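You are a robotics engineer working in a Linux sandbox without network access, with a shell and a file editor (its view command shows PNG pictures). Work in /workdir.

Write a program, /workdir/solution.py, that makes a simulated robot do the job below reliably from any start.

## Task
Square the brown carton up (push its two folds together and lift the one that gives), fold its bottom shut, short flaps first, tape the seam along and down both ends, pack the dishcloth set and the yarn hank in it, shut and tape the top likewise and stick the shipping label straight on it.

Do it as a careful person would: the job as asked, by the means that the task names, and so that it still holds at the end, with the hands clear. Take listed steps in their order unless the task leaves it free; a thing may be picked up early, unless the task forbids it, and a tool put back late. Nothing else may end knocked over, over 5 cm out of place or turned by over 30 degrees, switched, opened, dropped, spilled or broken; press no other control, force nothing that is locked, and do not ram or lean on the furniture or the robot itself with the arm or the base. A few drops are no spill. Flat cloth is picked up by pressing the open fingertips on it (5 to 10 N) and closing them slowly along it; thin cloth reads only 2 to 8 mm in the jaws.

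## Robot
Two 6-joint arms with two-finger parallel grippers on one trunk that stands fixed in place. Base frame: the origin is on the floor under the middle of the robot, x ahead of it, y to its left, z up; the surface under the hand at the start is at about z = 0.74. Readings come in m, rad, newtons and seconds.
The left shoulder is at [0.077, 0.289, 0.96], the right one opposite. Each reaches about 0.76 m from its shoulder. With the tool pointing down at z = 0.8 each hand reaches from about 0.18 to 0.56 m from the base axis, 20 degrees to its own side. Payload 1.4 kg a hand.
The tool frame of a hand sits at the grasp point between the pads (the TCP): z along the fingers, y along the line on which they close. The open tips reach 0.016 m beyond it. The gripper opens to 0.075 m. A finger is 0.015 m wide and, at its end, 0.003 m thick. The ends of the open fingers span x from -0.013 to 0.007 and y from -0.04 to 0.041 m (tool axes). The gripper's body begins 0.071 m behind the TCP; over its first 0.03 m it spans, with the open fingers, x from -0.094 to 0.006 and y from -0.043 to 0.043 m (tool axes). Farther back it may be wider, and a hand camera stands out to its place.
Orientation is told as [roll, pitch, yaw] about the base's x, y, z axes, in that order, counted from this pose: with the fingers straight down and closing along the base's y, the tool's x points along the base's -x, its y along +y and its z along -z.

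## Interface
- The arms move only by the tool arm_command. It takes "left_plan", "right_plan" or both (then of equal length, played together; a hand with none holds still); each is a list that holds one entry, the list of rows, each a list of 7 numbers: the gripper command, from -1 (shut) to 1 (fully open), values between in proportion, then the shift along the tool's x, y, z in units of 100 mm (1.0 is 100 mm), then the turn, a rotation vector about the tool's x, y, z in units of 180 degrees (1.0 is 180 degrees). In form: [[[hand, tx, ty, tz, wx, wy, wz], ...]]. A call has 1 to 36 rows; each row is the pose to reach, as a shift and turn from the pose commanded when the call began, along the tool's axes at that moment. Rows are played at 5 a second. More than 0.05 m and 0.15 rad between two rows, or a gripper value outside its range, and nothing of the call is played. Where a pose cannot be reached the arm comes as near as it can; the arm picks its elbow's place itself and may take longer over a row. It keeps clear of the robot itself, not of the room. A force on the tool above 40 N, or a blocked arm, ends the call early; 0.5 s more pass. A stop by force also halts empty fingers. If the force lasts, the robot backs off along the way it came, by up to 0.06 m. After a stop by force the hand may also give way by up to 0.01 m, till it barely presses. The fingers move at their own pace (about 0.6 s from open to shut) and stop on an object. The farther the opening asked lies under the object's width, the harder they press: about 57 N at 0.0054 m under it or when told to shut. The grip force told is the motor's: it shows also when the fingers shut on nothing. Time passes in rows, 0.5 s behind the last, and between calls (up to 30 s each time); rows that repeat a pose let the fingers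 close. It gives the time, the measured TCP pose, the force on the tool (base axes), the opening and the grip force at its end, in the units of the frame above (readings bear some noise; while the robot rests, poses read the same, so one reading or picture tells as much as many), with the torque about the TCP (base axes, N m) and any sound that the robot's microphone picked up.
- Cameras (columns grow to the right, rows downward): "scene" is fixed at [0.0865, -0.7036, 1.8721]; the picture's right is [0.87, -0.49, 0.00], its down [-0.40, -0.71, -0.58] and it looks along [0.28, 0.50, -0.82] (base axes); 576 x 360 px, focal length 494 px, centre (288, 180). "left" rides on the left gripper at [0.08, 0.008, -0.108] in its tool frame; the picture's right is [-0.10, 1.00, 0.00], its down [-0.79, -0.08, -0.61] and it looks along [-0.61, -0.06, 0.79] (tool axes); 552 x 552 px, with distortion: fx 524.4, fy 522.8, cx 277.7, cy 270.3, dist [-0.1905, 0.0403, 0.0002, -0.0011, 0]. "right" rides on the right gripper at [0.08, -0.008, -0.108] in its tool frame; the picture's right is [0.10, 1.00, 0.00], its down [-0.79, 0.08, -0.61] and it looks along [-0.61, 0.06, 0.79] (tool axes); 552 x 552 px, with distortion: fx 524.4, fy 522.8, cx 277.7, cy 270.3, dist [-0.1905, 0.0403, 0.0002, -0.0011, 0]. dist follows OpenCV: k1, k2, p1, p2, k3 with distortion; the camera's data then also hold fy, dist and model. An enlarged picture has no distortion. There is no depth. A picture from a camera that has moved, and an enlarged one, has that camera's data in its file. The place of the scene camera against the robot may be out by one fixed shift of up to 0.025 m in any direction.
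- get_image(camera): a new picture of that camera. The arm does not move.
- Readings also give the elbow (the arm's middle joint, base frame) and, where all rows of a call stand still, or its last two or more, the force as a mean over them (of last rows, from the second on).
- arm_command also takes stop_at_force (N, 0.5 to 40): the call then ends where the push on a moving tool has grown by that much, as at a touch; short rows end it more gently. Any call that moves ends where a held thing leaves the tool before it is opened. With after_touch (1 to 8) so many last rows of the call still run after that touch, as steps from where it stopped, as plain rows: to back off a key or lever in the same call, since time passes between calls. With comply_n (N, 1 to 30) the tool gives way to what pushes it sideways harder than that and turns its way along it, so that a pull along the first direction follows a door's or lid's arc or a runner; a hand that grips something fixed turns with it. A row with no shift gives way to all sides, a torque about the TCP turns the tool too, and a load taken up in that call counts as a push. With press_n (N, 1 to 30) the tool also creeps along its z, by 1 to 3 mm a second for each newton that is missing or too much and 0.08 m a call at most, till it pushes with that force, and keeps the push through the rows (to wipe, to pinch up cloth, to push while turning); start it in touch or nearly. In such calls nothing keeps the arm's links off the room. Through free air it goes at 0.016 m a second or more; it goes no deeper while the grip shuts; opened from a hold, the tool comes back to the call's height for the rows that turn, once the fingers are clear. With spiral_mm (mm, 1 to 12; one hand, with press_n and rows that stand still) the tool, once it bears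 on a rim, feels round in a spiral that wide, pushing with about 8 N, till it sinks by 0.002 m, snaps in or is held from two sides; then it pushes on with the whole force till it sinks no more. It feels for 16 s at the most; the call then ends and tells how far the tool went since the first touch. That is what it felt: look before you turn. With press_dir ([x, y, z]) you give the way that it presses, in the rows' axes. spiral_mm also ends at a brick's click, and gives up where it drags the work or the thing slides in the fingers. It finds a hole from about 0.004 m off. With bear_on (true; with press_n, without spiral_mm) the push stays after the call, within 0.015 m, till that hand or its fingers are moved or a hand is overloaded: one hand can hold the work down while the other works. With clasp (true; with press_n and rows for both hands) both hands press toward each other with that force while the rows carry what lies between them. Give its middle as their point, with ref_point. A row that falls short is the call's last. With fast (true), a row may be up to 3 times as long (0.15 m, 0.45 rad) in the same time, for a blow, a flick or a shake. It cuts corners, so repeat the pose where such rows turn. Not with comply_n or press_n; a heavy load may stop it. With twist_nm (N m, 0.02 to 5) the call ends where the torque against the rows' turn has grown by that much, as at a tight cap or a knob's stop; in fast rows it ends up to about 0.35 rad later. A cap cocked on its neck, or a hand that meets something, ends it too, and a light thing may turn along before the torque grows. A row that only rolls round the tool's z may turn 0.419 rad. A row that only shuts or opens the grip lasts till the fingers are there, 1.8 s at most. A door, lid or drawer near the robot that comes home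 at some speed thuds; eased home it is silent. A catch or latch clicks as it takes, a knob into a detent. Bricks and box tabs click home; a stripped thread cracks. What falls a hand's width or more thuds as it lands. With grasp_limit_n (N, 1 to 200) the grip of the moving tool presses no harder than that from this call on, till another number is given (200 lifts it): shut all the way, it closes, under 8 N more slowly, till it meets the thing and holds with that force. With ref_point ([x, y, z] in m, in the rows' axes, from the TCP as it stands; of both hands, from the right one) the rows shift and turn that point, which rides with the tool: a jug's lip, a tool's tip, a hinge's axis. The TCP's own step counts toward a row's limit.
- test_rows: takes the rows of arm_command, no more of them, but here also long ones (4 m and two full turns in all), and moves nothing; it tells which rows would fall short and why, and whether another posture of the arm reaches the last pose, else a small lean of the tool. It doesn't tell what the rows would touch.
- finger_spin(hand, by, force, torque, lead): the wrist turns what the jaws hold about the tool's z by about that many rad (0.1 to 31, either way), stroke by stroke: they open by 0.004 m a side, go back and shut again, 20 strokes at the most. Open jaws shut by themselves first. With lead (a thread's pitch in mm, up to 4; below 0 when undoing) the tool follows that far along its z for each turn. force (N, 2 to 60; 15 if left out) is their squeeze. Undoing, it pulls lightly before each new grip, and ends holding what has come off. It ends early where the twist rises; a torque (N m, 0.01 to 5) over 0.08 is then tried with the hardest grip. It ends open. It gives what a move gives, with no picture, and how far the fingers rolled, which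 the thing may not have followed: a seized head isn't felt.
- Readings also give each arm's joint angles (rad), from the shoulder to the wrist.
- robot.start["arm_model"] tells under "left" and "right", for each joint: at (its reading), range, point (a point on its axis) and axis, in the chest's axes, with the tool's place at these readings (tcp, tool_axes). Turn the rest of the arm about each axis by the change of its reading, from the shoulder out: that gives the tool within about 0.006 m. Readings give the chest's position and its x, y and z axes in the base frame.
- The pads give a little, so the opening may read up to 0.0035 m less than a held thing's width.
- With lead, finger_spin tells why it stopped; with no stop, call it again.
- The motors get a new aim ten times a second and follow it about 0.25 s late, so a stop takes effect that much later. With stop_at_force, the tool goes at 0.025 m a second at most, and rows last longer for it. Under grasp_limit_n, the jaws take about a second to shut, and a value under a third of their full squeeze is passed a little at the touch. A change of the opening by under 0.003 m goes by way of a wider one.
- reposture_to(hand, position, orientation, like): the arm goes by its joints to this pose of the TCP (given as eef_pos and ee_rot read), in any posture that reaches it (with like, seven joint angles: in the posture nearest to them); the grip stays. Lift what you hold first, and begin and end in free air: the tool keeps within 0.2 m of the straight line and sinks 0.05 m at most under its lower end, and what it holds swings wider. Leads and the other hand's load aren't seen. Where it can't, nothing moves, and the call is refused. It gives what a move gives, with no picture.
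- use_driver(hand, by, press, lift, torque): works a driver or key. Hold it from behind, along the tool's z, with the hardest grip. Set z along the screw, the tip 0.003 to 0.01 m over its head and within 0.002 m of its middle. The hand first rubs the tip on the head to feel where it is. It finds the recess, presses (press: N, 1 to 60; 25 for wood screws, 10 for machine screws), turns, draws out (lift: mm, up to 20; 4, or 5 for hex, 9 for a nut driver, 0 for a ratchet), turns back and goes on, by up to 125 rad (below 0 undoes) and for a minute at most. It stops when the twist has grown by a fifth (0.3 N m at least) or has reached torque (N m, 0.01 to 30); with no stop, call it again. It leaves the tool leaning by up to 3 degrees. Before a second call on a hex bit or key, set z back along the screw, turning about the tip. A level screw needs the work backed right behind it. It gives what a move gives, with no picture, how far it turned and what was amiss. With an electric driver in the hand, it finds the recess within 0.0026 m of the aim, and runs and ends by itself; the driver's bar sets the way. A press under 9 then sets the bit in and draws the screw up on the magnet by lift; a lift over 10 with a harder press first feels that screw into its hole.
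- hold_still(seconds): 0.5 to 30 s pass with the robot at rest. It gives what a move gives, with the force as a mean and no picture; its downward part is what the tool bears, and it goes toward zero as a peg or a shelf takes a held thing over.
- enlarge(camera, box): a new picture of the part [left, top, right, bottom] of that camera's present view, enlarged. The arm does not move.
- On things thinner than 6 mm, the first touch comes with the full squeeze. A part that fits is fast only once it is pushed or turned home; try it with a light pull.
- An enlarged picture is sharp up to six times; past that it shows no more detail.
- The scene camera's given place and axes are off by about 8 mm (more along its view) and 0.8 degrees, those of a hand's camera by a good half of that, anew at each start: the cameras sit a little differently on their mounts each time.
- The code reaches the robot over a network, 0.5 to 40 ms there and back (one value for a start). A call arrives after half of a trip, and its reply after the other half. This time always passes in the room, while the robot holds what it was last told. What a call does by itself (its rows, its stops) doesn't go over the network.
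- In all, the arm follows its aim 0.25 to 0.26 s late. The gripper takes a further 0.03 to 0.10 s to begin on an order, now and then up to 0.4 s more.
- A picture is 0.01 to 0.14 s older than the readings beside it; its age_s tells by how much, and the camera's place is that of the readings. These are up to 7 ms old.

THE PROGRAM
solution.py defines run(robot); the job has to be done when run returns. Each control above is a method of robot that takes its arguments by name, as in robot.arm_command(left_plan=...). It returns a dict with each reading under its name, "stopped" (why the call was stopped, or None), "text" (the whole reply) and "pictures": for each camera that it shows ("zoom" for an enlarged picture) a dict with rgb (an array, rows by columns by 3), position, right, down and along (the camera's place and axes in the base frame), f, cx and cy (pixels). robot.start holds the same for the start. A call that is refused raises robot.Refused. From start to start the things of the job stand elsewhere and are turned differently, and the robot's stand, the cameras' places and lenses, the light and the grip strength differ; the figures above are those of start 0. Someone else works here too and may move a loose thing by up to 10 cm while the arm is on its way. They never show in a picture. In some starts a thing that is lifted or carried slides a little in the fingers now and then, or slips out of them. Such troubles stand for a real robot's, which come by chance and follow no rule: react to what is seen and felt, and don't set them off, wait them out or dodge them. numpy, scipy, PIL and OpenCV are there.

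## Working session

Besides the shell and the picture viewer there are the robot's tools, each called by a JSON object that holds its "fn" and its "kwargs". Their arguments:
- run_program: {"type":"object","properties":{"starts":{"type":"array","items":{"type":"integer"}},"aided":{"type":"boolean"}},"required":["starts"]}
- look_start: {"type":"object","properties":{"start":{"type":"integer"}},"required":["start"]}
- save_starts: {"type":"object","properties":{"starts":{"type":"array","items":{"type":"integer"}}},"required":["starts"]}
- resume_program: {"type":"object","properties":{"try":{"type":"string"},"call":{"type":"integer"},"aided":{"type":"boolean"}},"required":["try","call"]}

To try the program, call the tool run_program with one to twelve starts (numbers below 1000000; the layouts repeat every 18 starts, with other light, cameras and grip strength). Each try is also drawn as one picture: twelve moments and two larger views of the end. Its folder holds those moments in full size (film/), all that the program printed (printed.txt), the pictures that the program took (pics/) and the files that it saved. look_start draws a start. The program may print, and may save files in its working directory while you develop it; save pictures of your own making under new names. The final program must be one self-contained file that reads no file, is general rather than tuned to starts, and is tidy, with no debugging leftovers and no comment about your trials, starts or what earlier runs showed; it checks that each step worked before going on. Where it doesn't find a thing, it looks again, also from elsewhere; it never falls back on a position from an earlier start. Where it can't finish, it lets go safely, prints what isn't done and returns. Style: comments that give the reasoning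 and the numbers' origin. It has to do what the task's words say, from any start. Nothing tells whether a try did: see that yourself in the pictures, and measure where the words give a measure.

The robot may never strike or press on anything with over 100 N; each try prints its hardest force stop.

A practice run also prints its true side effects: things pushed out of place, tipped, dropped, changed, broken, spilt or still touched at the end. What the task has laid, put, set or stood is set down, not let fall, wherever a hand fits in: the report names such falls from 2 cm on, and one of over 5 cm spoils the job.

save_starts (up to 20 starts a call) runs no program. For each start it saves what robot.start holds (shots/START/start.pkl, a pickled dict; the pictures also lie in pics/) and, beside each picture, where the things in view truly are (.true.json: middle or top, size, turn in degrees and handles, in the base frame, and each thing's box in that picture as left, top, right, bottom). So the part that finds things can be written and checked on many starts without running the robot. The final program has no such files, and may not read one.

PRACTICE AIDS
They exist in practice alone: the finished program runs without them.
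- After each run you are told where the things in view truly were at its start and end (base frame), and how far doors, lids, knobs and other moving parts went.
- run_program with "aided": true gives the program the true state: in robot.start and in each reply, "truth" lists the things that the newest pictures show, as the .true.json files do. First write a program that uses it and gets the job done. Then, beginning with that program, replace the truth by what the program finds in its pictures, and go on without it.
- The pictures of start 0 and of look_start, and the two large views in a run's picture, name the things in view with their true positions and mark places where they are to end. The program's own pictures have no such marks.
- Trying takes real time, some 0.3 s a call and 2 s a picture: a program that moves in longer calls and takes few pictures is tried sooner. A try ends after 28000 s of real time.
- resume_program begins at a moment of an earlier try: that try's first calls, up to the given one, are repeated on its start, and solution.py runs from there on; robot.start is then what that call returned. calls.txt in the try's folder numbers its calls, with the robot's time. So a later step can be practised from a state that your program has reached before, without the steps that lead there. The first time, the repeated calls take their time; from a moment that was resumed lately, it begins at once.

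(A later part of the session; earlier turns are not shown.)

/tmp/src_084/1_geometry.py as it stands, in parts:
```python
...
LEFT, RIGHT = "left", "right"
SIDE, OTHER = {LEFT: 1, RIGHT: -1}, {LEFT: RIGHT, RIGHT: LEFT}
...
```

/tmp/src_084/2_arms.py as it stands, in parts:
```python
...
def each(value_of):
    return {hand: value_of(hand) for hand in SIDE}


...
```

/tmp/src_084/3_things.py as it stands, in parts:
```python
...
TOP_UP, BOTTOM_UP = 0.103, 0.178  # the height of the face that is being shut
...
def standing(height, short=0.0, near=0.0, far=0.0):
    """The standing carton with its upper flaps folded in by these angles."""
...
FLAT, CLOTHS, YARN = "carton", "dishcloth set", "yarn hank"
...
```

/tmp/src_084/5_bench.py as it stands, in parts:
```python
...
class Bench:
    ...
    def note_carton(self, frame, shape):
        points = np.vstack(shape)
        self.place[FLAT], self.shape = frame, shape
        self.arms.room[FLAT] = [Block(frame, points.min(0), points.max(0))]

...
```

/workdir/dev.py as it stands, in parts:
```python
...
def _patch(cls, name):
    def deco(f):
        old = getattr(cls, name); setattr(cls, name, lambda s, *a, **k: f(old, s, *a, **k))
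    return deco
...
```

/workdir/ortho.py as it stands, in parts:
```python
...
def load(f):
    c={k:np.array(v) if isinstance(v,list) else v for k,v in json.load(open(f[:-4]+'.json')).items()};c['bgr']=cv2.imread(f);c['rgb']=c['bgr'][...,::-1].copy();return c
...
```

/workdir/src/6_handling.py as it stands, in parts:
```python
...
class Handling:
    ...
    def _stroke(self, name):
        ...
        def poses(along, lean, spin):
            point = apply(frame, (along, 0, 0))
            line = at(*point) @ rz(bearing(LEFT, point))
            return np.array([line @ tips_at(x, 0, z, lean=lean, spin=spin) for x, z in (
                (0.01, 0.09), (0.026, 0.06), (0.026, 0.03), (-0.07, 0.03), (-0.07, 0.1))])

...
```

```bash
cd /workdir; sed -i 's/(0.01, 0.09), (0.026, 0.06), (0.026, 0.03), (-0.07, 0.03), (-0.07, 0.1)/(0.01, 0.09), (0.036, 0.06), (0.036, 0.03), (-0.07, 0.03), (-0.07, 0.1)/' src/6_handling.py; python3 build.py 0
```

```text
UNKNOWN lastindex _play 491
UNKNOWN cost calibration 1048
```

{"fn": "run_program", "kwargs": {"starts": [103], "aided": true}}

```text
start 103: the program ran to its end; ended at 161 s after 105 calls; force stops 0; side effects: none; picture: runs/087_start103/film.png
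truly, at the start (base frame, m): brown carton middle [0.51, 0.138, 0.742], turned -80.0 degrees; dishcloth set middle [0.47, 0.448, 0.765], turned -109.0 degrees; brown carton inside top [0.466, 0.13, 0.818], turned -80.0 degrees; yarn hank middle [0.689, 0.369, 0.766], turned -112.0 degrees; shipping label middle [0.699, -0.285, 0.815], turned -94.0 degrees; brown carton left bottom flap middle [0.42, 0.158, 0.748], turned to 0.0 degrees (shut 90.0, open 0.0); brown carton front bottom flap middle [0.423, 0.123, 0.742], turned to 0.0 degrees (shut 90.0, open 0.0); brown carton back bottom flap middle [0.449, -0.025, 0.751], turned to 0.0 degrees (shut 90.0, open 0.0); brown carton left wall middle [0.504, 0.173, 0.748], turned to 2.0 degrees (shut 90.0, open 0.0); brown carton right bottom flap middle [0.458, -0.059, 0.744], turned to -0.0 degrees (shut 90.0, open 0.0); brown carton left top flap middle [0.588, 0.187, 0.748], turned to 0.0 degrees (shut 90.0, open 0.0); brown carton back wall middle [0.536, -0.01, 0.751], turned to 178.0 degrees (shut 90.0, open 0.0); brown carton front top flap middle [0.598, 0.153, 0.742], turned to 0.0 degrees (shut 90.0, open 0.0); brown carton back top flap middle [0.624, 0.006, 0.751], turned to 0.0 degrees (shut 90.0, open 0.0)
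truly, at the end (base frame, m): brown carton middle [0.512, 0.137, 0.742], turned -81.0 degrees; dishcloth set middle [0.47, 0.448, 0.765], turned -109.0 degrees; brown carton inside top [0.468, 0.13, 0.818], turned -81.0 degrees; yarn hank middle [0.689, 0.369, 0.766], turned -112.0 degrees; shipping label middle [0.699, -0.285, 0.815], turned -94.0 degrees; brown carton left bottom flap middle [0.422, 0.159, 0.748], turned to 0.0 degrees (shut 90.0, open 0.0); brown carton left wall middle [0.506, 0.172, 0.748], turned to 2.0 degrees (shut 90.0, open 0.0); brown carton front bottom flap middle [0.424, 0.123, 0.742], turned to 0.0 degrees (shut 90.0, open 0.0); brown carton left top flap middle [0.59, 0.186, 0.748], turned to 0.0 degrees (shut 90.0, open 0.0)
truly, parts that move: brown carton left bottom flap turns from 90 (shut) to 0 (open) degrees: 0 at the start, 0 to 0 on the way, 0 at the end; brown carton front bottom flap turns from 90 (shut) to 0 (open) degrees: 0 at the start, 0 to 0 on the way, 0 at the end; brown carton back bottom flap turns from 90 (shut) to 0 (open) degrees: 0 at the start, 0 to 0 on the way, 0 at the end; brown carton left wall turns from 90 (shut) to 0 (open) degrees: 2 at the start, 2 to 2 on the way, 2 at the end; brown carton right bottom flap turns from 90 (shut) to 0 (open) degrees: -0 at the start, -0 to -0 on the way, -0 at the end; brown carton left top flap turns from 90 (shut) to 0 (open) degrees: 0 at the start, 0 to 0 on the way, 0 at the end; brown carton back wall turns from 90 (shut) to 0 (open) degrees: 178 at the start, 178 to 178 on the way, 178 at the end; brown carton front top flap turns from 90 (shut) to 0 (open) degrees: 0 at the start, 0 to 0 on the way, 0 at the end
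```

```bash
cd /workdir; cat > /tmp/x4.py <<'E'

@_patch(Job,'pack')
def _(old,s,name,side):
    a,b=s.arms,s.bench
    if not DONE:
        DONE.append(1); a.sent=each(a.reading); a.aim=each(a.pose); a.unsure=set(SIDE); a.idle={RIGHT}
        b.note_carton(s.open_spot,standing(TOP_UP)); a.room.pop(CLOTHS)
    return old(s,name,side)
DONE=[]
E
FIRST=11 X=/tmp/x4.py python3 build.py 11 runs/087_start103/ck1
```

```text
UNKNOWN lastindex _play 491
UNKNOWN cost calibration 1048
```

{"fn": "resume_program", "kwargs": {"try": "084_start103", "call": 326, "aided": true}}

```text
start 103: the program ran to its end; ended at 828 s after 48 calls; force stops 0; side effects: none; picture: runs/088_start103/film.png
truly, at the start (base frame, m): brown carton middle [0.51, 0.138, 0.742], turned -80.0 degrees; dishcloth set middle [0.47, 0.448, 0.765], turned -109.0 degrees; brown carton inside top [0.466, 0.13, 0.818], turned -80.0 degrees; yarn hank middle [0.689, 0.369, 0.766], turned -112.0 degrees; shipping label middle [0.699, -0.285, 0.815], turned -94.0 degrees; brown carton left bottom flap middle [0.42, 0.158, 0.748], turned to 0.0 degrees (shut 90.0, open 0.0); brown carton front bottom flap middle [0.423, 0.123, 0.742], turned to 0.0 degrees (shut 90.0, open 0.0); brown carton back bottom flap middle [0.449, -0.025, 0.751], turned to 0.0 degrees (shut 90.0, open 0.0); brown carton left wall middle [0.504, 0.173, 0.748], turned to 2.0 degrees (shut 90.0, open 0.0); brown carton right bottom flap middle [0.458, -0.059, 0.744], turned to -0.0 degrees (shut 90.0, open 0.0); brown carton left top flap middle [0.588, 0.187, 0.748], turned to 0.0 degrees (shut 90.0, open 0.0); brown carton back wall middle [0.536, -0.01, 0.751], turned to 178.0 degrees (shut 90.0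, open 0.0); brown carton front top flap middle [0.598, 0.153, 0.742], turned to 0.0 degrees (shut 90.0, open 0.0); brown carton back top flap middle [0.624, 0.006, 0.751], turned to 0.0 degrees (shut 90.0, open 0.0)
truly, at the end (base frame, m): brown carton middle [0.512, 0.054, 0.792], turned -87.0 degrees; dishcloth set middle [0.394, 0.044, 0.772], turned 92.0 degrees; brown carton inside top [0.436, 0.05, 0.748], turned -87.0 degrees; yarn hank middle [0.478, 0.056, 0.773], turned 93.0 degrees; shipping label middle [0.699, -0.285, 0.815], turned -94.0 degrees; brown carton back top flap middle [0.359, 0.046, 0.881], turned to -0.4 degrees (shut 90.0, open 0.0); brown carton front top flap middle [0.513, 0.054, 0.881], turned to -1.5 degrees (shut 90.0, open 0.0); brown carton left top flap middle [0.43, 0.161, 0.877], turned to -0.1 degrees (shut 90.0, open 0.0); brown carton right top flap middle [0.442, -0.062, 0.877], turned to 0.0 degrees (shut 90.0, open 0.0); brown carton back wall middle [0.359, 0.046, 0.792], turned to 90.1 degrees (shut 90.0, open 0.0); brown carton left wall middle [0.43, 0.161, 0.792], turned to 89.9 degrees (shut 90.0, open 0.0); brown carton right wall middle [0.442, -0.062, 0.792], turned to 89.9 degrees (shut 90.0, open 0.0); brown carton back bottom flap middle [0.397, 0.048, 0.742], turned to 90.0 degrees (shut 90.0, open 0.0); brown carton front bottom flap middle [0.474, 0.052, 0.742], turned to 90.1 degrees (shut 90.0, open 0.0); brown carton left bottom flap middle [0.432, 0.123, 0.745], turned to 89.8 degrees (shut 90.0, open 0.0); brown carton right bottom flap middle [0.44, -0.024, 0.745], turned to 89.8 degrees (shut 90.0, open 0.0)
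truly, parts that move: brown carton left bottom flap turns from 90 (shut) to 0 (open) degrees: 0 at the start, 0 to 112.2 on the way, 89.8 at the end; brown carton front bottom flap turns from 90 (shut) to 0 (open) degrees: 0 at the start, 0 to 90.3 on the way, 90.1 at the end; brown carton back bottom flap turns from 90 (shut) to 0 (open) degrees: 0 at the start, 0 to 90.3 on the way, 90 at the end; brown carton left wall turns from 90 (shut) to 0 (open) degrees: 2 at the start, 2 to 135 on the way, 89.9 at the end; brown carton right bottom flap turns from 90 (shut) to 0 (open) degrees: -0 at the start, -0 to 111.7 on the way, 89.8 at the end; brown carton left top flap turns from 90 (shut) to 0 (open) degrees: 0 at the start, -0.1 to 0 on the way, -0.1 at the end; brown carton back wall turns from 90 (shut) to 0 (open) degrees: 178 at the start, 45 to 178 on the way, 90.1 at the end; brown carton front top flap turns from 90 (shut) to 0 (open) degrees: 0 at the start, -4 to 2.8 on the way, -1.5 at the end
Setback: stopped in row 19 (left hand): the arm was blocked; the commanded pose is now the measured one
```

```bash
cd /workdir; grep -v "peer\|_best_way\|inhand\|set_down\|shift" runs/088_start103/out.txt | cut -c1-170 | head -40
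```

```text
[105] == STEP 11 packing the yarn hank t 722.3 cpu 1
[106] carton (0.431, 0.051, 3.3) noted [] iou 0.941 T fw[.506,.053,.792]-86 t90 wall 90 b[90,-,90,90] t[0,-,-1,0]
[109] find yarn hank hand (0.752, 0.332, 73.9) ('T', [0.761, 0.33, 0.766], -109.4, 0, '')
[109] WARN choose _stroke:1411 l [0.0, 60.0, 90.0] spare 0.05 gap -0.002 leaflet 0.1s
[113] find yarn hank hand (0.716, 0.338, 68.6) ('T', [0.73, 0.334, 0.766], -110.4, 45, '')
[113]  choose _stroke:1411 l [0.0, 50.0, 90.0] spare 0.18 gap 0.011 leaflet 0.1s
[117] find yarn hank hand (0.671, 0.34, 69.9) ('T', [0.678, 0.336, 0.766], -110.4, 90, '')
[119] find yarn hank hand (0.677, 0.339, 70.7) ('T', [0.678, 0.336, 0.766], -110.4, 90, '')
[120] reach yarn hank [ 0.003 -0.001  0.008]
[121] take yarn hank 0.0558 (0.677, 0.339, 70.7) ('T', [0.677, 0.337, 0.766], -110.4, 90, '')
[135] carton (0.432, 0.05, 3.3) noted [] iou 0.941 T mid(.43,.048,.792,3.3) fw[.506,.053,.792]-86 t90 wall 90 b[90,90,90,90] t[0,0,-1,0]
[137] find yarn hank hand (0.489, 0.341, 88.9) ('T', [0.49, 0.338, 0.766], -92.4, 90, '')
[138] reach yarn hank [-0.001  0.003 -0.   ]
[139] take yarn hank 0.0518 (0.489, 0.341, 88.9) ('T', [0.487, 0.338, 0.766], -91.4, 91, '')
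[144] confirm 0.95 seen 0.62
[146] off -0.0
[148] pack [ 0.038 -0.004  0.033] 0.0518 ('T', [0.466, 0.054, 0.781], 92.6, 75, '') T mid(.43,.048,.792,3.3) fw[.506,.053,.792]-86 t90 wall 90 b[90,90,90,90] t[0,0,-1,0]
[152] packed (np.float32(0.5), np.float32(0.2435188))
[153] == STEP 12 folding the top's short flaps t 828.0 cpu 10
[153] == DONE t 828.0 T mid(.432,.048,.792,2.6) fw[.508,.052,.792]-87 t90 wall 90 b[90,90,90,90] t[0,0,-2,0]
```

```bash
cd /workdir; sed -n '/^\[121/,/^\[135/p' runs/088_start103/out.txt | cut -c1-230; python3 - <<'E'
import pickle,numpy as np
np.set_printoptions(precision=2,suppress=True)
for n,name,w,r in pickle.load(open('runs/088_start103/log.pkl','rb')):
    if 120<=n<=133 and 'left_eef_pos' in r and name=='arm_command': print(n,w[-30:],np.array(r['left_eef_pos']),np.array(r['left_joint angles']),np.array(r['left_force']).round(),r['stopped'] and 'STOP')
E
```

```text
[121] take yarn hank 0.0558 (0.677, 0.339, 70.7) ('T', [0.677, 0.337, 0.766], -110.4, 90, '')
[123] inhand yarn hank 0.0558 [  4. -15.  56.] 
[123]  choose set_down:1520 l [(0.49, 0.34, 90.0)] spare 0.39 gap 0.036 robot 0.1s
[123] shift yarn hank (0.677, 0.339, 70.7) (0.49, 0.34, 90.0) 0.1865
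[124] !! attempt:2282>pack:2433>set_down:1522>travel:574>_run:415 stopped stopped in row 19 (left hand): the arm was blocked; the commanded pose is now the measured one
[124] SETBACK pack:2433>set_down:1522>travel:574 stopped in row 19 (left hand): the arm was blocked; the commanded pose is now the measured one T mid(.43,.048,.792,3.3) fw[.506,.053,.792]-86 t90 wall 90 b[90,90,90,90] t[0,0,-1,0]
[128]  choose set_down:1520 l [(0.49, 0.34, 90.0)] spare 0.39 gap 0.036 robot 0.2s
[128] shift yarn hank (0.677, 0.339, 70.7) (0.49, 0.34, 90.0) 0.1865
[131] inhand yarn hank 0.0558 [-1. -2. 23.] 
[135] carton (0.432, 0.05, 3.3) noted [] iou 0.941 T mid(.43,.048,.792,3.3) fw[.506,.053,.792]-86 t90 wall 90 b[90,90,90,90] t[0,0,-1,0]
120 e_item:1465>take:1452>_run:415 [0.68 0.33 0.78] [-0.01  1.33  0.    0.56  0.91  1.48 -1.92] [ 3. -0.  1.] None
121 e_item:1465>take:1455>shut:451 [0.68 0.33 0.77] [-0.01  1.33  0.    0.59  0.88  1.48 -1.92] [ 0.  0. -0.] None
122 k:2432>take_item:1471>_run:415 [0.67 0.33 0.82] [-0.01  1.33  0.    0.35  1.17  1.48 -1.92] [-3.  0. -2.] None
124 _down:1522>travel:574>_run:415 [0.47 0.34 0.82] [ 0.04  0.45  0.    1.98  0.42  1.63 -1.56] [-2.  0. -2.] STOP
125 _go:2291>back_off:440>_run:415 [0.47 0.34 0.82] [ 0.04  0.45  0.    1.97  0.42  1.63 -1.56] [-2. -0. -1.] None
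126 _go:2291>back_off:446>_run:415 [0.47 0.34 0.82] [ 0.04  0.45  0.    1.97  0.42  1.63 -1.56] [-3.  0. -1.] None
127 _go:2291>back_off:440>_run:415 [0.48 0.34 0.83] [ 0.04  0.45  0.    1.97  0.41  1.63 -1.56] [-1.  0. -2.] None
128 _go:2291>back_off:446>_run:415 [0.46 0.34 0.9 ] [ 0.04  0.25  0.    1.92  0.65  1.63 -1.56] [-1.  0. -2.] None
130 _down:1522>travel:574>_run:415 [0.49 0.34 0.84] [ 0.04  0.45  0.    1.92  0.41  1.64 -1.57] [ 1. -0. -1.] None
132 go:2296>set_down:1524>_run:415 [0.49 0.34 0.77] [ 0.04  0.61  0.    2.    0.18  1.64 -1.57] [-3. -1.  5.] None
133 own:1525>release:1482>_run:415 [0.49 0.34 0.77] [ 0.04  0.61  0.    2.01  0.17  1.64 -1.57] [-1.  0.  2.] None
```

```bash
cd /workdir; python3 - <<'E'
import pickle,numpy as np
np.set_printoptions(precision=3,suppress=True)
for n,name,w,r in pickle.load(open('runs/088_start103/log.pkl','rb')):
    if n in(122,123,124): print(n,r.get('t'),repr(r['text'][:420]))
E
grep -h "SETBACK.*blocked" runs/0[5-8]*/out.txt | sed 's/.*SETBACK //; s/:[0-9]*//g; s/ stopped in row [0-9]*//; s/the arm.*//' | sort | uniq -c | sort -rn | head
```

```text
122 769.2 't: 769.2\nleft_eef_pos: [0.6699, 0.3349, 0.8238]\nleft_ee_rot: [0.299, 0.017, -1.916]\nleft_force: [-3.4, 0.2, -1.6]\nleft_moment: [-0.05, -0.02, 0.02]\nleft_gripper_width: 0.0558\nleft_grip_force: 7.3\nleft_joint angles: [-0.014, 1.335, 0.0, 0.353, 1.168, 1.482, -1.92]\nleft_elbow: [0.337, 0.304, 1.022]\nright_eef_pos: [0.3128, -0.5302, 1.069]\nright_ee_rot: [-0.347, -0.116, 0.758]\nright_force: [0.2, -0.1, 0.1]\nright_moment: '
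123 None 'taken'
124 774.9 't: 774.9\nleft_eef_pos: [0.469, 0.3377, 0.8227]\nleft_ee_rot: [0.29, 0.052, -1.585]\nleft_force: [-2.5, 0.2, -1.5]\nleft_moment: [0.04, 0.0, 0.01]\nleft_gripper_width: 0.0558\nleft_grip_force: 7.7\nleft_joint angles: [0.038, 0.452, 0.0, 1.983, 0.419, 1.627, -1.562]\nleft_elbow: [0.195, 0.2948, 1.198]\nright_eef_pos: [0.313, -0.5299, 1.0689]\nright_ee_rot: [-0.347, -0.116, 0.758]\nright_force: [0.8, 0.1, -1.4]\nright_moment: [-0.'
      9 square_up>push_folds_together>squeeze (right hand) 
      5 pack>pack>take_item>take>line_up>travel (left hand) 
      3 tumble>carry>travel (left hand) 
      3 lay_ready>locate>stand_back>park>travel (left hand) 
      2 pack>set_down>travel (left hand) 
      1 square_up>see_carton>carton_view>stand_back>travel (left hand) 
      1 pack>pack>take_item>take (left hand) 
```

```bash
cd /workdir; python3 build.py final; wc -l solution.py; grep -n "dbg\|# dev\|snap(\|open(\|truth" solution.py | head; diff /tmp/solution_084.py solution.py; cp solution.py /tmp/solution_089.py; rm -rf /tmp/src_089; cp -r src /tmp/src_089
```

```text
UNKNOWN start __init__ 304
UNKNOWN lastindex _play 491
UNKNOWN start __init__ 1059
UNKNOWN start __init__ 1063
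2431 solution.py
1392a1393,1420
>     def _stroke(self, name):
>         """Draw the shut fingers back over an item from beyond its ridge, so that
>         it slides or rolls along. Aimed 0.02 m under its top, they press with 3 N."""
>         arms, frame = self.arms, self.bench.place[name]
> 
>         def poses(along, lean, spin):
>             point = apply(frame, (along, 0, 0))
>             line = at(*point) @ rz(bearing(LEFT, point))
>             return np.array([line @ tips_at(x, 0, z, lean=lean, spin=spin) for x, z in (
>                 (0.01, 0.09), (0.036, 0.06), (0.036, 0.03), (-0.07, 0.03), (-0.07, 0.1))])
> 
>         way = poses(*arms.choose(
>             LEFT, product((0, -0.04, 0.04), range(30, 76, 5), (-90, 90)), poses, 0,
>             (name, "table"), lambda along, lean, spin: 10 * abs(along) + lean / 50))
>         arms.travel(LEFT, way[0], 0)
>         arms.move({LEFT: way}, speed=0.04)
>         self.bench.find_again(name)
> 
>     def draw_nearer(self, name):
>         """Bring an item within the grasp, which ends some 0.6 m from the arm's
>         mount. Laid far over, the fingertips get 0.15 m farther."""
>         for _ in range(6):
>             far = length((self.bench.place[name][:3, 3] - mount(LEFT))[:2]) > 0.58
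>             if not far or self.within_reach(name, ANY_GRASP):
>                 return
>             self._stroke(name)
>         raise Setback(f"the {name} lies out of reach")
> 
1397a1426,1427
>             if name in (CLOTHS, YARN):
>                 self.draw_nearer(name)
```

{"fn": "run_program", "kwargs": {"starts": [109,110,111,112,113,114,115,116,117,118,119,120]}}

```text
start 109: the program ran to its end; ended at 1133 s after 478 calls; force stops 0; side effects: none; picture: runs/089_start109/film.png
truly, at the start (base frame, m): brown carton middle [0.451, -0.059, 0.742], turned -63.0 degrees; dishcloth set middle [0.436, 0.224, 0.765], turned 95.0 degrees; brown carton inside top [0.411, -0.079, 0.818], turned -63.0 degrees; yarn hank middle [0.662, 0.212, 0.766], turned 168.0 degrees; shipping label middle [0.571, -0.477, 0.815], turned -57.0 degrees; brown carton left bottom flap middle [0.359, -0.067, 0.748], turned to 0.0 degrees (shut 90.0, open 0.0); brown carton front bottom flap middle [0.372, -0.1, 0.742], turned to 0.0 degrees (shut 90.0, open 0.0); brown carton back bottom flap middle [0.441, -0.233, 0.751], turned to 0.0 degrees (shut 90.0, open 0.0); brown carton left wall middle [0.434, -0.028, 0.748], turned to 2.0 degrees (shut 90.0, open 0.0); brown carton back wall middle [0.52, -0.192, 0.751], turned to 178.0 degrees (shut 90.0, open 0.0); brown carton left top flap middle [0.51, 0.011, 0.748], turned to 0.0 degrees (shut 90.0, open 0.0); brown carton front top flap middle [0.53, -0.018, 0.742], turned to 0.0 degrees (shut 90.0, open 0.0); brown carton back top flap middle [0.598, -0.151, 0.751], turned to 0.0 degrees (shut 90.0, open 0.0); red tape gun middle [0.391, -0.496, 0.769], turned -82.0 degrees
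truly, at the end (base frame, m): brown carton middle [0.498, -0.025, 0.792], turned -93.0 degrees; shipping label middle [0.405, -0.019, 0.845], turned -5.0 degrees; brown carton left top flap middle [0.426, 0.053, 0.839], turned to 89.8 degrees (shut 90.0, open 0.0); brown carton back top flap middle [0.383, -0.018, 0.843], turned to 90.2 degrees (shut 90.0, open 0.0); brown carton left wall middle [0.428, 0.091, 0.792], turned to 89.9 degrees (shut 90.0, open 0.0); brown carton front top flap middle [0.46, -0.023, 0.843], turned to 90.1 degrees (shut 90.0, open 0.0); brown carton back wall middle [0.345, -0.016, 0.792], turned to 90.1 degrees (shut 90.0, open 0.0); brown carton right top flap middle [0.417, -0.094, 0.839], turned to 89.8 degrees (shut 90.0, open 0.0); brown carton right wall middle [0.415, -0.132, 0.792], turned to 89.9 degrees (shut 90.0, open 0.0); brown carton back bottom flap middle [0.383, -0.018, 0.742], turned to 90.0 degrees (shut 90.0, open 0.0); red tape gun middle [0.39, -0.498, 0.769], turned -83.0 degrees
truly, parts that move: brown carton left bottom flap turns from 90 (shut) to 0 (open) degrees: 0 at the start, 0 to 115.6 on the way, 89.7 at the end; brown carton front bottom flap turns from 90 (shut) to 0 (open) degrees: 0 at the start, 0 to 90.3 on the way, 90 at the end; brown carton back bottom flap turns from 90 (shut) to 0 (open) degrees: 0 at the start, 0 to 90.3 on the way, 90 at the end; brown carton left wall turns from 90 (shut) to 0 (open) degrees: 2 at the start, 2 to 135 on the way, 89.9 at the end; brown carton back wall turns from 90 (shut) to 0 (open) degrees: 178 at the start, 45 to 178 on the way, 90.1 at the end; brown carton left top flap turns from 90 (shut) to 0 (open) degrees: 0 at the start, 0 to 116.4 on the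 way, 89.8 at the end; brown carton front top flap turns from 90 (shut) to 0 (open) degrees: 0 at the start, -3.1 to 90.3 on the way, 90.1 at the end; brown carton back top flap turns from 90 (shut) to 0 (open) degrees: 0 at the start, -2.9 to 90.3 on the way, 90.2 at the end
The carton is packed, taped and labelled.

start 110: the program ran to its end; ended at 1395 s after 566 calls; force stops 0; side effects: none; picture: runs/089_start110/film.png
truly, at the start (base frame, m): brown carton middle [0.295, 0.138, 0.742], turned -72.0 degrees; dishcloth set middle [0.302, 0.361, 0.765], turned -144.0 degrees; brown carton inside top [0.253, 0.124, 0.818], turned -72.0 degrees; yarn hank middle [0.493, 0.282, 0.766], turned -100.0 degrees; shipping label middle [0.472, -0.368, 0.815], turned -78.0 degrees; brown carton back bottom flap middle [0.257, -0.032, 0.751], turned to 0.0 degrees (shut 90.0, open 0.0); brown carton back wall middle [0.341, -0.005, 0.751], turned to 178.0 degrees (shut 90.0, open 0.0); brown carton front bottom flap middle [0.211, 0.11, 0.742], turned to 0.0 degrees (shut 90.0, open 0.0); brown carton back top flap middle [0.426, 0.022, 0.751], turned to 0.0 degrees (shut 90.0, open 0.0); brown carton left bottom flap middle [0.204, 0.145, 0.748], turned to 0.0 degrees (shut 90.0, open 0.0); brown carton left wall middle [0.284, 0.171, 0.748], turned to 2.0 degrees (shut 90.0, open 0.0); brown carton left top flap middle [0.365, 0.197, 0.748], turned to 0.0 degrees (shut 90.0, open 0.0); brown carton front top flap middle [0.38, 0.165, 0.742], turned to 0.0 degrees (shut 90.0, open 0.0); pattern card middle [0.688, 0.41, 0.88], turned -90.0 degrees; carton leaflet middle [0.7, -0.049, 0.873], turned -88.0 degrees
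truly, at the end (base frame, m): brown carton middle [0.46, 0.088, 0.792], turned -86.0 degrees; shipping label middle [0.364, 0.083, 0.845], turned 4.0 degrees; brown carton right top flap middle [0.388, 0.01, 0.839], turned to 89.8 degrees (shut 90.0, open 0.0); brown carton right wall middle [0.391, -0.029, 0.792], turned to 89.9 degrees (shut 90.0, open 0.0); brown carton back top flap middle [0.344, 0.08, 0.843], turned to 90.1 degrees (shut 90.0, open 0.0); brown carton front top flap middle [0.422, 0.086, 0.843], turned to 90.0 degrees (shut 90.0, open 0.0); brown carton back wall middle [0.306, 0.078, 0.792], turned to 90.1 degrees (shut 90.0, open 0.0); brown carton left top flap middle [0.378, 0.157, 0.839], turned to 89.8 degrees (shut 90.0, open 0.0); brown carton back bottom flap middle [0.344, 0.08, 0.742], turned to 90.0 degrees (shut 90.0, open 0.0); brown carton left wall middle [0.375, 0.195, 0.792], turned to 89.9 degrees (shut 90.0, open 0.0); carton leaflet middle [0.7, -0.049, 0.873], turned -88.0 degrees; label feeder middle [0.498, -0.362, 0.777], turned -78.0 degrees; red tape gun middle [0.272, -0.427, 0.769], turned -84.0 degrees
truly, parts that move: brown carton back bottom flap turns from 90 (shut) to 0 (open) degrees: 0 at the start, 0 to 90.3 on the way, 90 at the end; brown carton back wall turns from 90 (shut) to 0 (open) degrees: 178 at the start, 45 to 178 on the way, 90.1 at the end; brown carton front bottom flap turns from 90 (shut) to 0 (open) degrees: 0 at the start, 0 to 90.3 on the way, 90 at the end; brown carton back top flap turns from 90 (shut) to 0 (open) degrees: 0 at the start, -3.8 to 90.3 on the way, 90.1 at the end; brown carton left bottom flap turns from 90 (shut) to 0 (open) degrees: 0 at the start, 0 to 121.7 on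 the way, 89.7 at the end; brown carton left wall turns from 90 (shut) to 0 (open) degrees: 2 at the start, 2 to 135 on the way, 89.9 at the end; brown carton left top flap turns from 90 (shut) to 0 (open) degrees: 0 at the start, -2 to 120.5 on the way, 89.8 at the end; brown carton front top flap turns from 90 (shut) to 0 (open) degrees: 0 at the start, -3.7 to 90.3 on the way, 90 at the end
Setback: stopped in row 2 (right hand): the arm was blocked; the commanded pose is now the measured one
Setback: stopped in row 2 (right hand): the arm was blocked; the commanded pose is now the measured one
Setback: the hands did not meet the carton's end walls
The carton is packed, taped and labelled.

start 111: the program ran to its end; ended at 1170 s after 510 calls; force stops 0; side effects: none; picture: runs/089_start111/film.png
truly, at the start (base frame, m): brown carton middle [0.244, -0.016, 0.742], turned -86.0 degrees; dishcloth set middle [0.229, 0.252, 0.765], turned -49.0 degrees; brown carton inside top [0.2, -0.019, 0.818], turned -86.0 degrees; yarn hank middle [0.458, 0.224, 0.766], turned -104.0 degrees; shipping label middle [0.435, -0.453, 0.815], turned -80.0 degrees; brown carton left top flap middle [0.327, 0.024, 0.748], turned to 0.0 degrees (shut 90.0, open 0.0); brown carton left wall middle [0.242, 0.019, 0.748], turned to 2.0 degrees (shut 90.0, open 0.0); brown carton right top flap middle [0.341, -0.195, 0.744], turned to -0.0 degrees (shut 90.0, open 0.0); brown carton right wall middle [0.256, -0.201, 0.744], turned to 2.0 degrees (shut 90.0, open 0.0); brown carton front top flap middle [0.333, -0.011, 0.742], turned to 0.0 degrees (shut 90.0, open 0.0); brown carton back top flap middle [0.342, -0.16, 0.751], turned to 0.0 degrees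 (shut 90.0, open 0.0); brown carton back wall middle [0.254, -0.166, 0.751], turned to 178.0 degrees (shut 90.0, open 0.0); red tape gun middle [0.275, -0.448, 0.769], turned -79.0 degrees; label feeder middle [0.46, -0.448, 0.777], turned -80.0 degrees; brown carton left bottom flap middle [0.157, 0.014, 0.748], turned to 0.0 degrees (shut 90.0, open 0.0); brown carton back bottom flap middle [0.165, -0.171, 0.751], turned to 0.0 degrees (shut 90.0, open 0.0)
truly, at the end (base frame, m): brown carton middle [0.505, -0.021, 0.792], turned -92.0 degrees; shipping label middle [0.411, -0.015, 0.845], turned -2.0 degrees; brown carton left top flap middle [0.43, 0.055, 0.839], turned to 89.9 degrees (shut 90.0, open 0.0); brown carton back top flap middle [0.39, -0.018, 0.843], turned to 90.2 degrees (shut 90.0, open 0.0); brown carton left wall middle [0.431, 0.093, 0.792], turned to 89.9 degrees (shut 90.0, open 0.0); brown carton front top flap middle [0.467, -0.02, 0.843], turned to 90.2 degrees (shut 90.0, open 0.0); brown carton right top flap middle [0.426, -0.093, 0.839], turned to 89.9 degrees (shut 90.0, open 0.0); brown carton back wall middle [0.351, -0.017, 0.792], turned to 90.1 degrees (shut 90.0, open 0.0); brown carton right wall middle [0.425, -0.131, 0.792], turned to 89.9 degrees (shut 90.0, open 0.0); label feeder middle [0.46, -0.448, 0.777], turned -80.0 degrees; red tape gun middle [0.287, -0.453, 0.769], turned -78.0 degrees
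truly, parts that move: brown carton left top flap turns from 90 (shut) to 0 (open) degrees: 0 at the start, 0 to 115.3 on the way, 89.9 at the end; brown carton left wall turns from 90 (shut) to 0 (open) degrees: 2 at the start, 2 to 135 on the way, 89.9 at the end; brown carton right top flap turns from 90 (shut) to 0 (open) degrees: -0 at the start, -0 to 109.9 on the way, 89.9 at the end; brown carton right wall turns from 90 (shut) to 0 (open) degrees: 2 at the start, 2 to 135 on the way, 89.9 at the end; brown carton front top flap turns from 90 (shut) to 0 (open) degrees: 0 at the start, -3.1 to 90.3 on the way, 90.2 at the end; brown carton back top flap turns from 90 (shut) to 0 (open) degrees: 0 at the start, -1.5 to 90.3 on the way, 90.2 at the end; brown carton back wall turns from 90 (shut) to 0 (open) degrees: 178 at the start, 45 to 178 on the way, 90.1 at the end; brown carton left bottom flap turns from 90 (shut) to 0 (open) degrees: 0 at the start, 0 to 114.9 on the way, 89.7 at the end
The carton is packed, taped and labelled.

start 112: the program ran to its end; ended at 1056 s after 461 calls; force stops 0; side effects: none; picture: runs/089_start112/film.png
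truly, at the start (base frame, m): brown carton middle [0.463, 0.165, 0.742], turned -90.0 degrees; dishcloth set middle [0.412, 0.483, 0.765], turned -130.0 degrees; brown carton inside top [0.418, 0.165, 0.818], turned -90.0 degrees; yarn hank middle [0.565, 0.487, 0.766], turned -111.0 degrees; shipping label middle [0.588, -0.26, 0.815], turned -90.0 degrees; brown carton back bottom flap middle [0.374, 0.015, 0.751], turned to 0.0 degrees (shut 90.0, open 0.0); brown carton left bottom flap middle [0.378, 0.2, 0.748], turned to 0.0 degrees (shut 90.0, open 0.0); brown carton front bottom flap middle [0.374, 0.165, 0.742], turned to 0.0 degrees (shut 90.0, open 0.0); brown carton left wall middle [0.463, 0.2, 0.748], turned to 2.0 degrees (shut 90.0, open 0.0); brown carton back wall middle [0.463, 0.015, 0.751], turned to 178.0 degrees (shut 90.0, open 0.0); brown carton left top flap middle [0.548, 0.2, 0.748], turned to 0.0 degrees (shut 90.0, open 0.0); brown carton front top flap middle [0.552, 0.165, 0.742], turned to 0.0 degrees (shut 90.0, open 0.0); brown carton back top flap middle [0.552, 0.015, 0.751], turned to 0.0 degrees (shut 90.0, open 0.0); red tape gun middle [0.397, -0.284, 0.769], turned -80.0 degrees
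truly, at the end (base frame, m): brown carton middle [0.519, 0.007, 0.792], turned -90.0 degrees; dishcloth set middle [0.403, 0.003, 0.772], turned 89.0 degrees; shipping label middle [0.418, 0.003, 0.845], turned 0.0 degrees; brown carton right top flap middle [0.442, -0.066, 0.839], turned to 89.9 degrees (shut 90.0, open 0.0); brown carton right wall middle [0.442, -0.105, 0.792], turned to 89.9 degrees (shut 90.0, open 0.0); brown carton back top flap middle [0.404, 0.007, 0.843], turned to 90.2 degrees (shut 90.0, open 0.0); brown carton front top flap middle [0.481, 0.007, 0.843], turned to 90.1 degrees (shut 90.0, open 0.0); brown carton back wall middle [0.365, 0.007, 0.792], turned to 90.1 degrees (shut 90.0, open 0.0); brown carton left top flap middle [0.442, 0.081, 0.839], turned to 89.9 degrees (shut 90.0, open 0.0); red tape gun middle [0.392, -0.284, 0.769], turned -81.0 degrees; brown carton left wall middle [0.442, 0.119, 0.792], turned to 89.9 degrees (shut 90.0, open 0.0); label feeder middle [0.616, -0.26, 0.777], turned -90.0 degrees
truly, parts that move: brown carton back bottom flap turns from 90 (shut) to 0 (open) degrees: 0 at the start, 0 to 90.3 on the way, 90 at the end; brown carton left bottom flap turns from 90 (shut) to 0 (open) degrees: 0 at the start, 0 to 116.2 on the way, 89.7 at the end; brown carton front bottom flap turns from 90 (shut) to 0 (open) degrees: 0 at the start, -1.2 to 90.3 on the way, 90 at the end; brown carton left wall turns from 90 (shut) to 0 (open) degrees: 2 at the start, 2 to 135 on the way, 89.9 at the end; brown carton back wall turns from 90 (shut) to 0 (open) degrees: 178 at the start, 45 to 178 on the way, 90.1 at the end; brown carton left top flap turns from 90 (shut) to 0 (open) degrees: 0 at the start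, -1.5 to 117.1 on the way, 89.9 at the end; brown carton front top flap turns from 90 (shut) to 0 (open) degrees: 0 at the start, -4.3 to 90.2 on the way, 90.1 at the end; brown carton back top flap turns from 90 (shut) to 0 (open) degrees: 0 at the start, -0.9 to 90.3 on the way, 90.2 at the end
The carton is packed, taped and labelled.

start 113: the program ran to its end; ended at 1176 s after 520 calls; force stops 1, the hardest at 40 N; side effects: none; picture: runs/089_start113/film.png
truly, at the start (base frame, m): brown carton middle [0.413, 0.165, 0.742], turned -90.0 degrees; dishcloth set middle [0.332, 0.506, 0.765], turned -108.0 degrees; brown carton inside top [0.368, 0.165, 0.818], turned -90.0 degrees; yarn hank middle [0.62, 0.214, 0.766], turned 124.0 degrees; shipping label middle [0.538, -0.26, 0.815], turned -90.0 degrees; brown carton back bottom flap middle [0.324, 0.015, 0.751], turned to 0.0 degrees (shut 90.0, open 0.0); brown carton back wall middle [0.413, 0.015, 0.751], turned to 178.0 degrees (shut 90.0, open 0.0); brown carton front bottom flap middle [0.324, 0.165, 0.742], turned to 0.0 degrees (shut 90.0, open 0.0); brown carton left bottom flap middle [0.328, 0.2, 0.748], turned to 0.0 degrees (shut 90.0, open 0.0); brown carton left wall middle [0.413, 0.2, 0.748], turned to 2.0 degrees (shut 90.0, open 0.0); brown carton back top flap middle [0.502, 0.015, 0.751], turned to 0.0 degrees (shut 90.0, open 0.0); brown carton left top flap middle [0.498, 0.2, 0.748], turned to 0.0 degrees (shut 90.0, open 0.0); brown carton front top flap middle [0.502, 0.165, 0.742], turned to 0.0 degrees (shut 90.0, open 0.0); red tape gun middle [0.347, -0.284, 0.769], turned -80.0 degrees; label feeder middle [0.564, -0.26, 0.777], turned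 -90.0 degrees
truly, at the end (base frame, m): brown carton middle [0.499, -0.015, 0.792], turned -93.0 degrees; dishcloth set middle [0.381, -0.011, 0.772], turned 91.0 degrees; shipping label middle [0.399, -0.012, 0.845], turned -5.0 degrees; brown carton right top flap middle [0.419, -0.084, 0.839], turned to 89.9 degrees (shut 90.0, open 0.0); brown carton right wall middle [0.417, -0.123, 0.792], turned to 90.0 degrees (shut 90.0, open 0.0); brown carton back top flap middle [0.384, -0.009, 0.843], turned to 90.3 degrees (shut 90.0, open 0.0); brown carton front top flap middle [0.461, -0.013, 0.843], turned to 90.2 degrees (shut 90.0, open 0.0); brown carton back wall middle [0.345, -0.007, 0.792], turned to 90.0 degrees (shut 90.0, open 0.0); brown carton left top flap middle [0.426, 0.063, 0.839], turned to 89.9 degrees (shut 90.0, open 0.0); red tape gun middle [0.341, -0.287, 0.769], turned -82.0 degrees; label feeder middle [0.564, -0.26, 0.777], turned -90.0 degrees; brown carton left wall middle [0.428, 0.101, 0.792], turned to 90.0 degrees (shut 90.0, open 0.0)
truly, parts that move: brown carton back bottom flap turns from 90 (shut) to 0 (open) degrees: 0 at the start, 0 to 90.3 on the way, 90 at the end; brown carton back wall turns from 90 (shut) to 0 (open) degrees: 178 at the start, 45 to 178 on the way, 90 at the end; brown carton front bottom flap turns from 90 (shut) to 0 (open) degrees: 0 at the start, 0 to 90.3 on the way, 90 at the end; brown carton left bottom flap turns from 90 (shut) to 0 (open) degrees: 0 at the start, 0 to 118.6 on the way, 89.7 at the end; brown carton left wall turns from 90 (shut) to 0 (open) degrees: 2 at the start, 2 to 135 on the way, 90 at the end; brown carton back top flap turns from 90 (shut) to 0 (open) degrees: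 0 at the start, -2.9 to 90.3 on the way, 90.3 at the end; brown carton left top flap turns from 90 (shut) to 0 (open) degrees: 0 at the start, -1.5 to 120.5 on the way, 89.9 at the end; brown carton front top flap turns from 90 (shut) to 0 (open) degrees: 0 at the start, -3.3 to 90.3 on the way, 90.2 at the end
Setback: the tape had a gap, and another strip has been laid
The carton is packed, taped and labelled.

start 114: the program ran to its end; ended at 1092 s after 474 calls; force stops 0; side effects: none; picture: runs/089_start114/film.png
truly, at the start (base frame, m): brown carton middle [0.408, 0.019, 0.742], turned -84.0 degrees; dishcloth set middle [0.344, 0.26, 0.765], turned -115.0 degrees; brown carton inside top [0.364, 0.014, 0.818], turned -84.0 degrees; yarn hank middle [0.472, 0.362, 0.766], turned -97.0 degrees; shipping label middle [0.444, -0.37, 0.815], turned -82.0 degrees; brown carton back bottom flap middle [0.336, -0.139, 0.751], turned to 0.0 degrees (shut 90.0, open 0.0); brown carton right bottom flap middle [0.344, -0.174, 0.744], turned to -0.0 degrees (shut 90.0, open 0.0); brown carton back wall middle [0.424, -0.13, 0.751], turned to 178.0 degrees (shut 90.0, open 0.0); brown carton front bottom flap middle [0.32, 0.01, 0.742], turned to 0.0 degrees (shut 90.0, open 0.0); brown carton right wall middle [0.428, -0.165, 0.744], turned to 2.0 degrees (shut 90.0, open 0.0); brown carton left bottom flap middle [0.32, 0.045, 0.748], turned to 0.0 degrees (shut 90.0, open 0.0); brown carton left wall middle [0.405, 0.054, 0.748], turned to 2.0 degrees (shut 90.0, open 0.0); brown carton back top flap middle [0.513, -0.12, 0.751], turned to 0.0 degrees (shut 90.0, open 0.0); brown carton right top flap middle [0.513, -0.156, 0.744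], turned to -0.0 degrees (shut 90.0, open 0.0); brown carton front top flap middle [0.497, 0.029, 0.742], turned to 0.0 degrees (shut 90.0, open 0.0); brown carton left top flap middle [0.489, 0.063, 0.748], turned to 0.0 degrees (shut 90.0, open 0.0)
truly, at the end (base frame, m): brown carton middle [0.499, -0.021, 0.792], turned -92.0 degrees; shipping label middle [0.4, -0.024, 0.845], turned -4.0 degrees; brown carton right top flap middle [0.419, -0.092, 0.839], turned to 89.9 degrees (shut 90.0, open 0.0); brown carton left top flap middle [0.425, 0.056, 0.839], turned to 89.9 degrees (shut 90.0, open 0.0); brown carton back top flap middle [0.383, -0.017, 0.843], turned to 90.2 degrees (shut 90.0, open 0.0); brown carton right wall middle [0.417, -0.13, 0.792], turned to 89.9 degrees (shut 90.0, open 0.0); brown carton left wall middle [0.426, 0.094, 0.792], turned to 89.9 degrees (shut 90.0, open 0.0); brown carton front top flap middle [0.461, -0.019, 0.843], turned to 90.1 degrees (shut 90.0, open 0.0); brown carton back wall middle [0.345, -0.015, 0.792], turned to 90.1 degrees (shut 90.0, open 0.0); label feeder middle [0.47, -0.366, 0.777], turned -82.0 degrees; red tape gun middle [0.286, -0.411, 0.769], turned -79.0 degrees
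truly, parts that move: brown carton back bottom flap turns from 90 (shut) to 0 (open) degrees: 0 at the start, 0 to 90.3 on the way, 90 at the end; brown carton right bottom flap turns from 90 (shut) to 0 (open) degrees: -0 at the start, -0 to 110.6 on the way, 89.7 at the end; brown carton back wall turns from 90 (shut) to 0 (open) degrees: 178 at the start, 45 to 178 on the way, 90.1 at the end; brown carton front bottom flap turns from 90 (shut) to 0 (open) degrees: 0 at the start, 0 to 90.3 on the way, 90 at the end; brown carton right wall turns from 90 (shut) to 0 (open) degrees: 2 at the start, 2 to 135 on the way, 89.9 at the end; brown carton left bottom flap turns from 90 (shut) to 0 (open) degrees: 0 at the start, 0 to 117.3 on the way, 89.7 at the end; brown carton left wall turns from 90 (shut) to 0 (open) degrees: 2 at the start, 2 to 135 on the way, 89.9 at the end; brown carton back top flap turns from 90 (shut) to 0 (open) degrees: 0 at the start, -2.2 to 90.3 on the way, 90.2 at the end
The carton is packed, taped and labelled.

start 115: the program ran to its end; ended at 1110 s after 485 calls; force stops 0; side effects: none; picture: runs/089_start115/film.png
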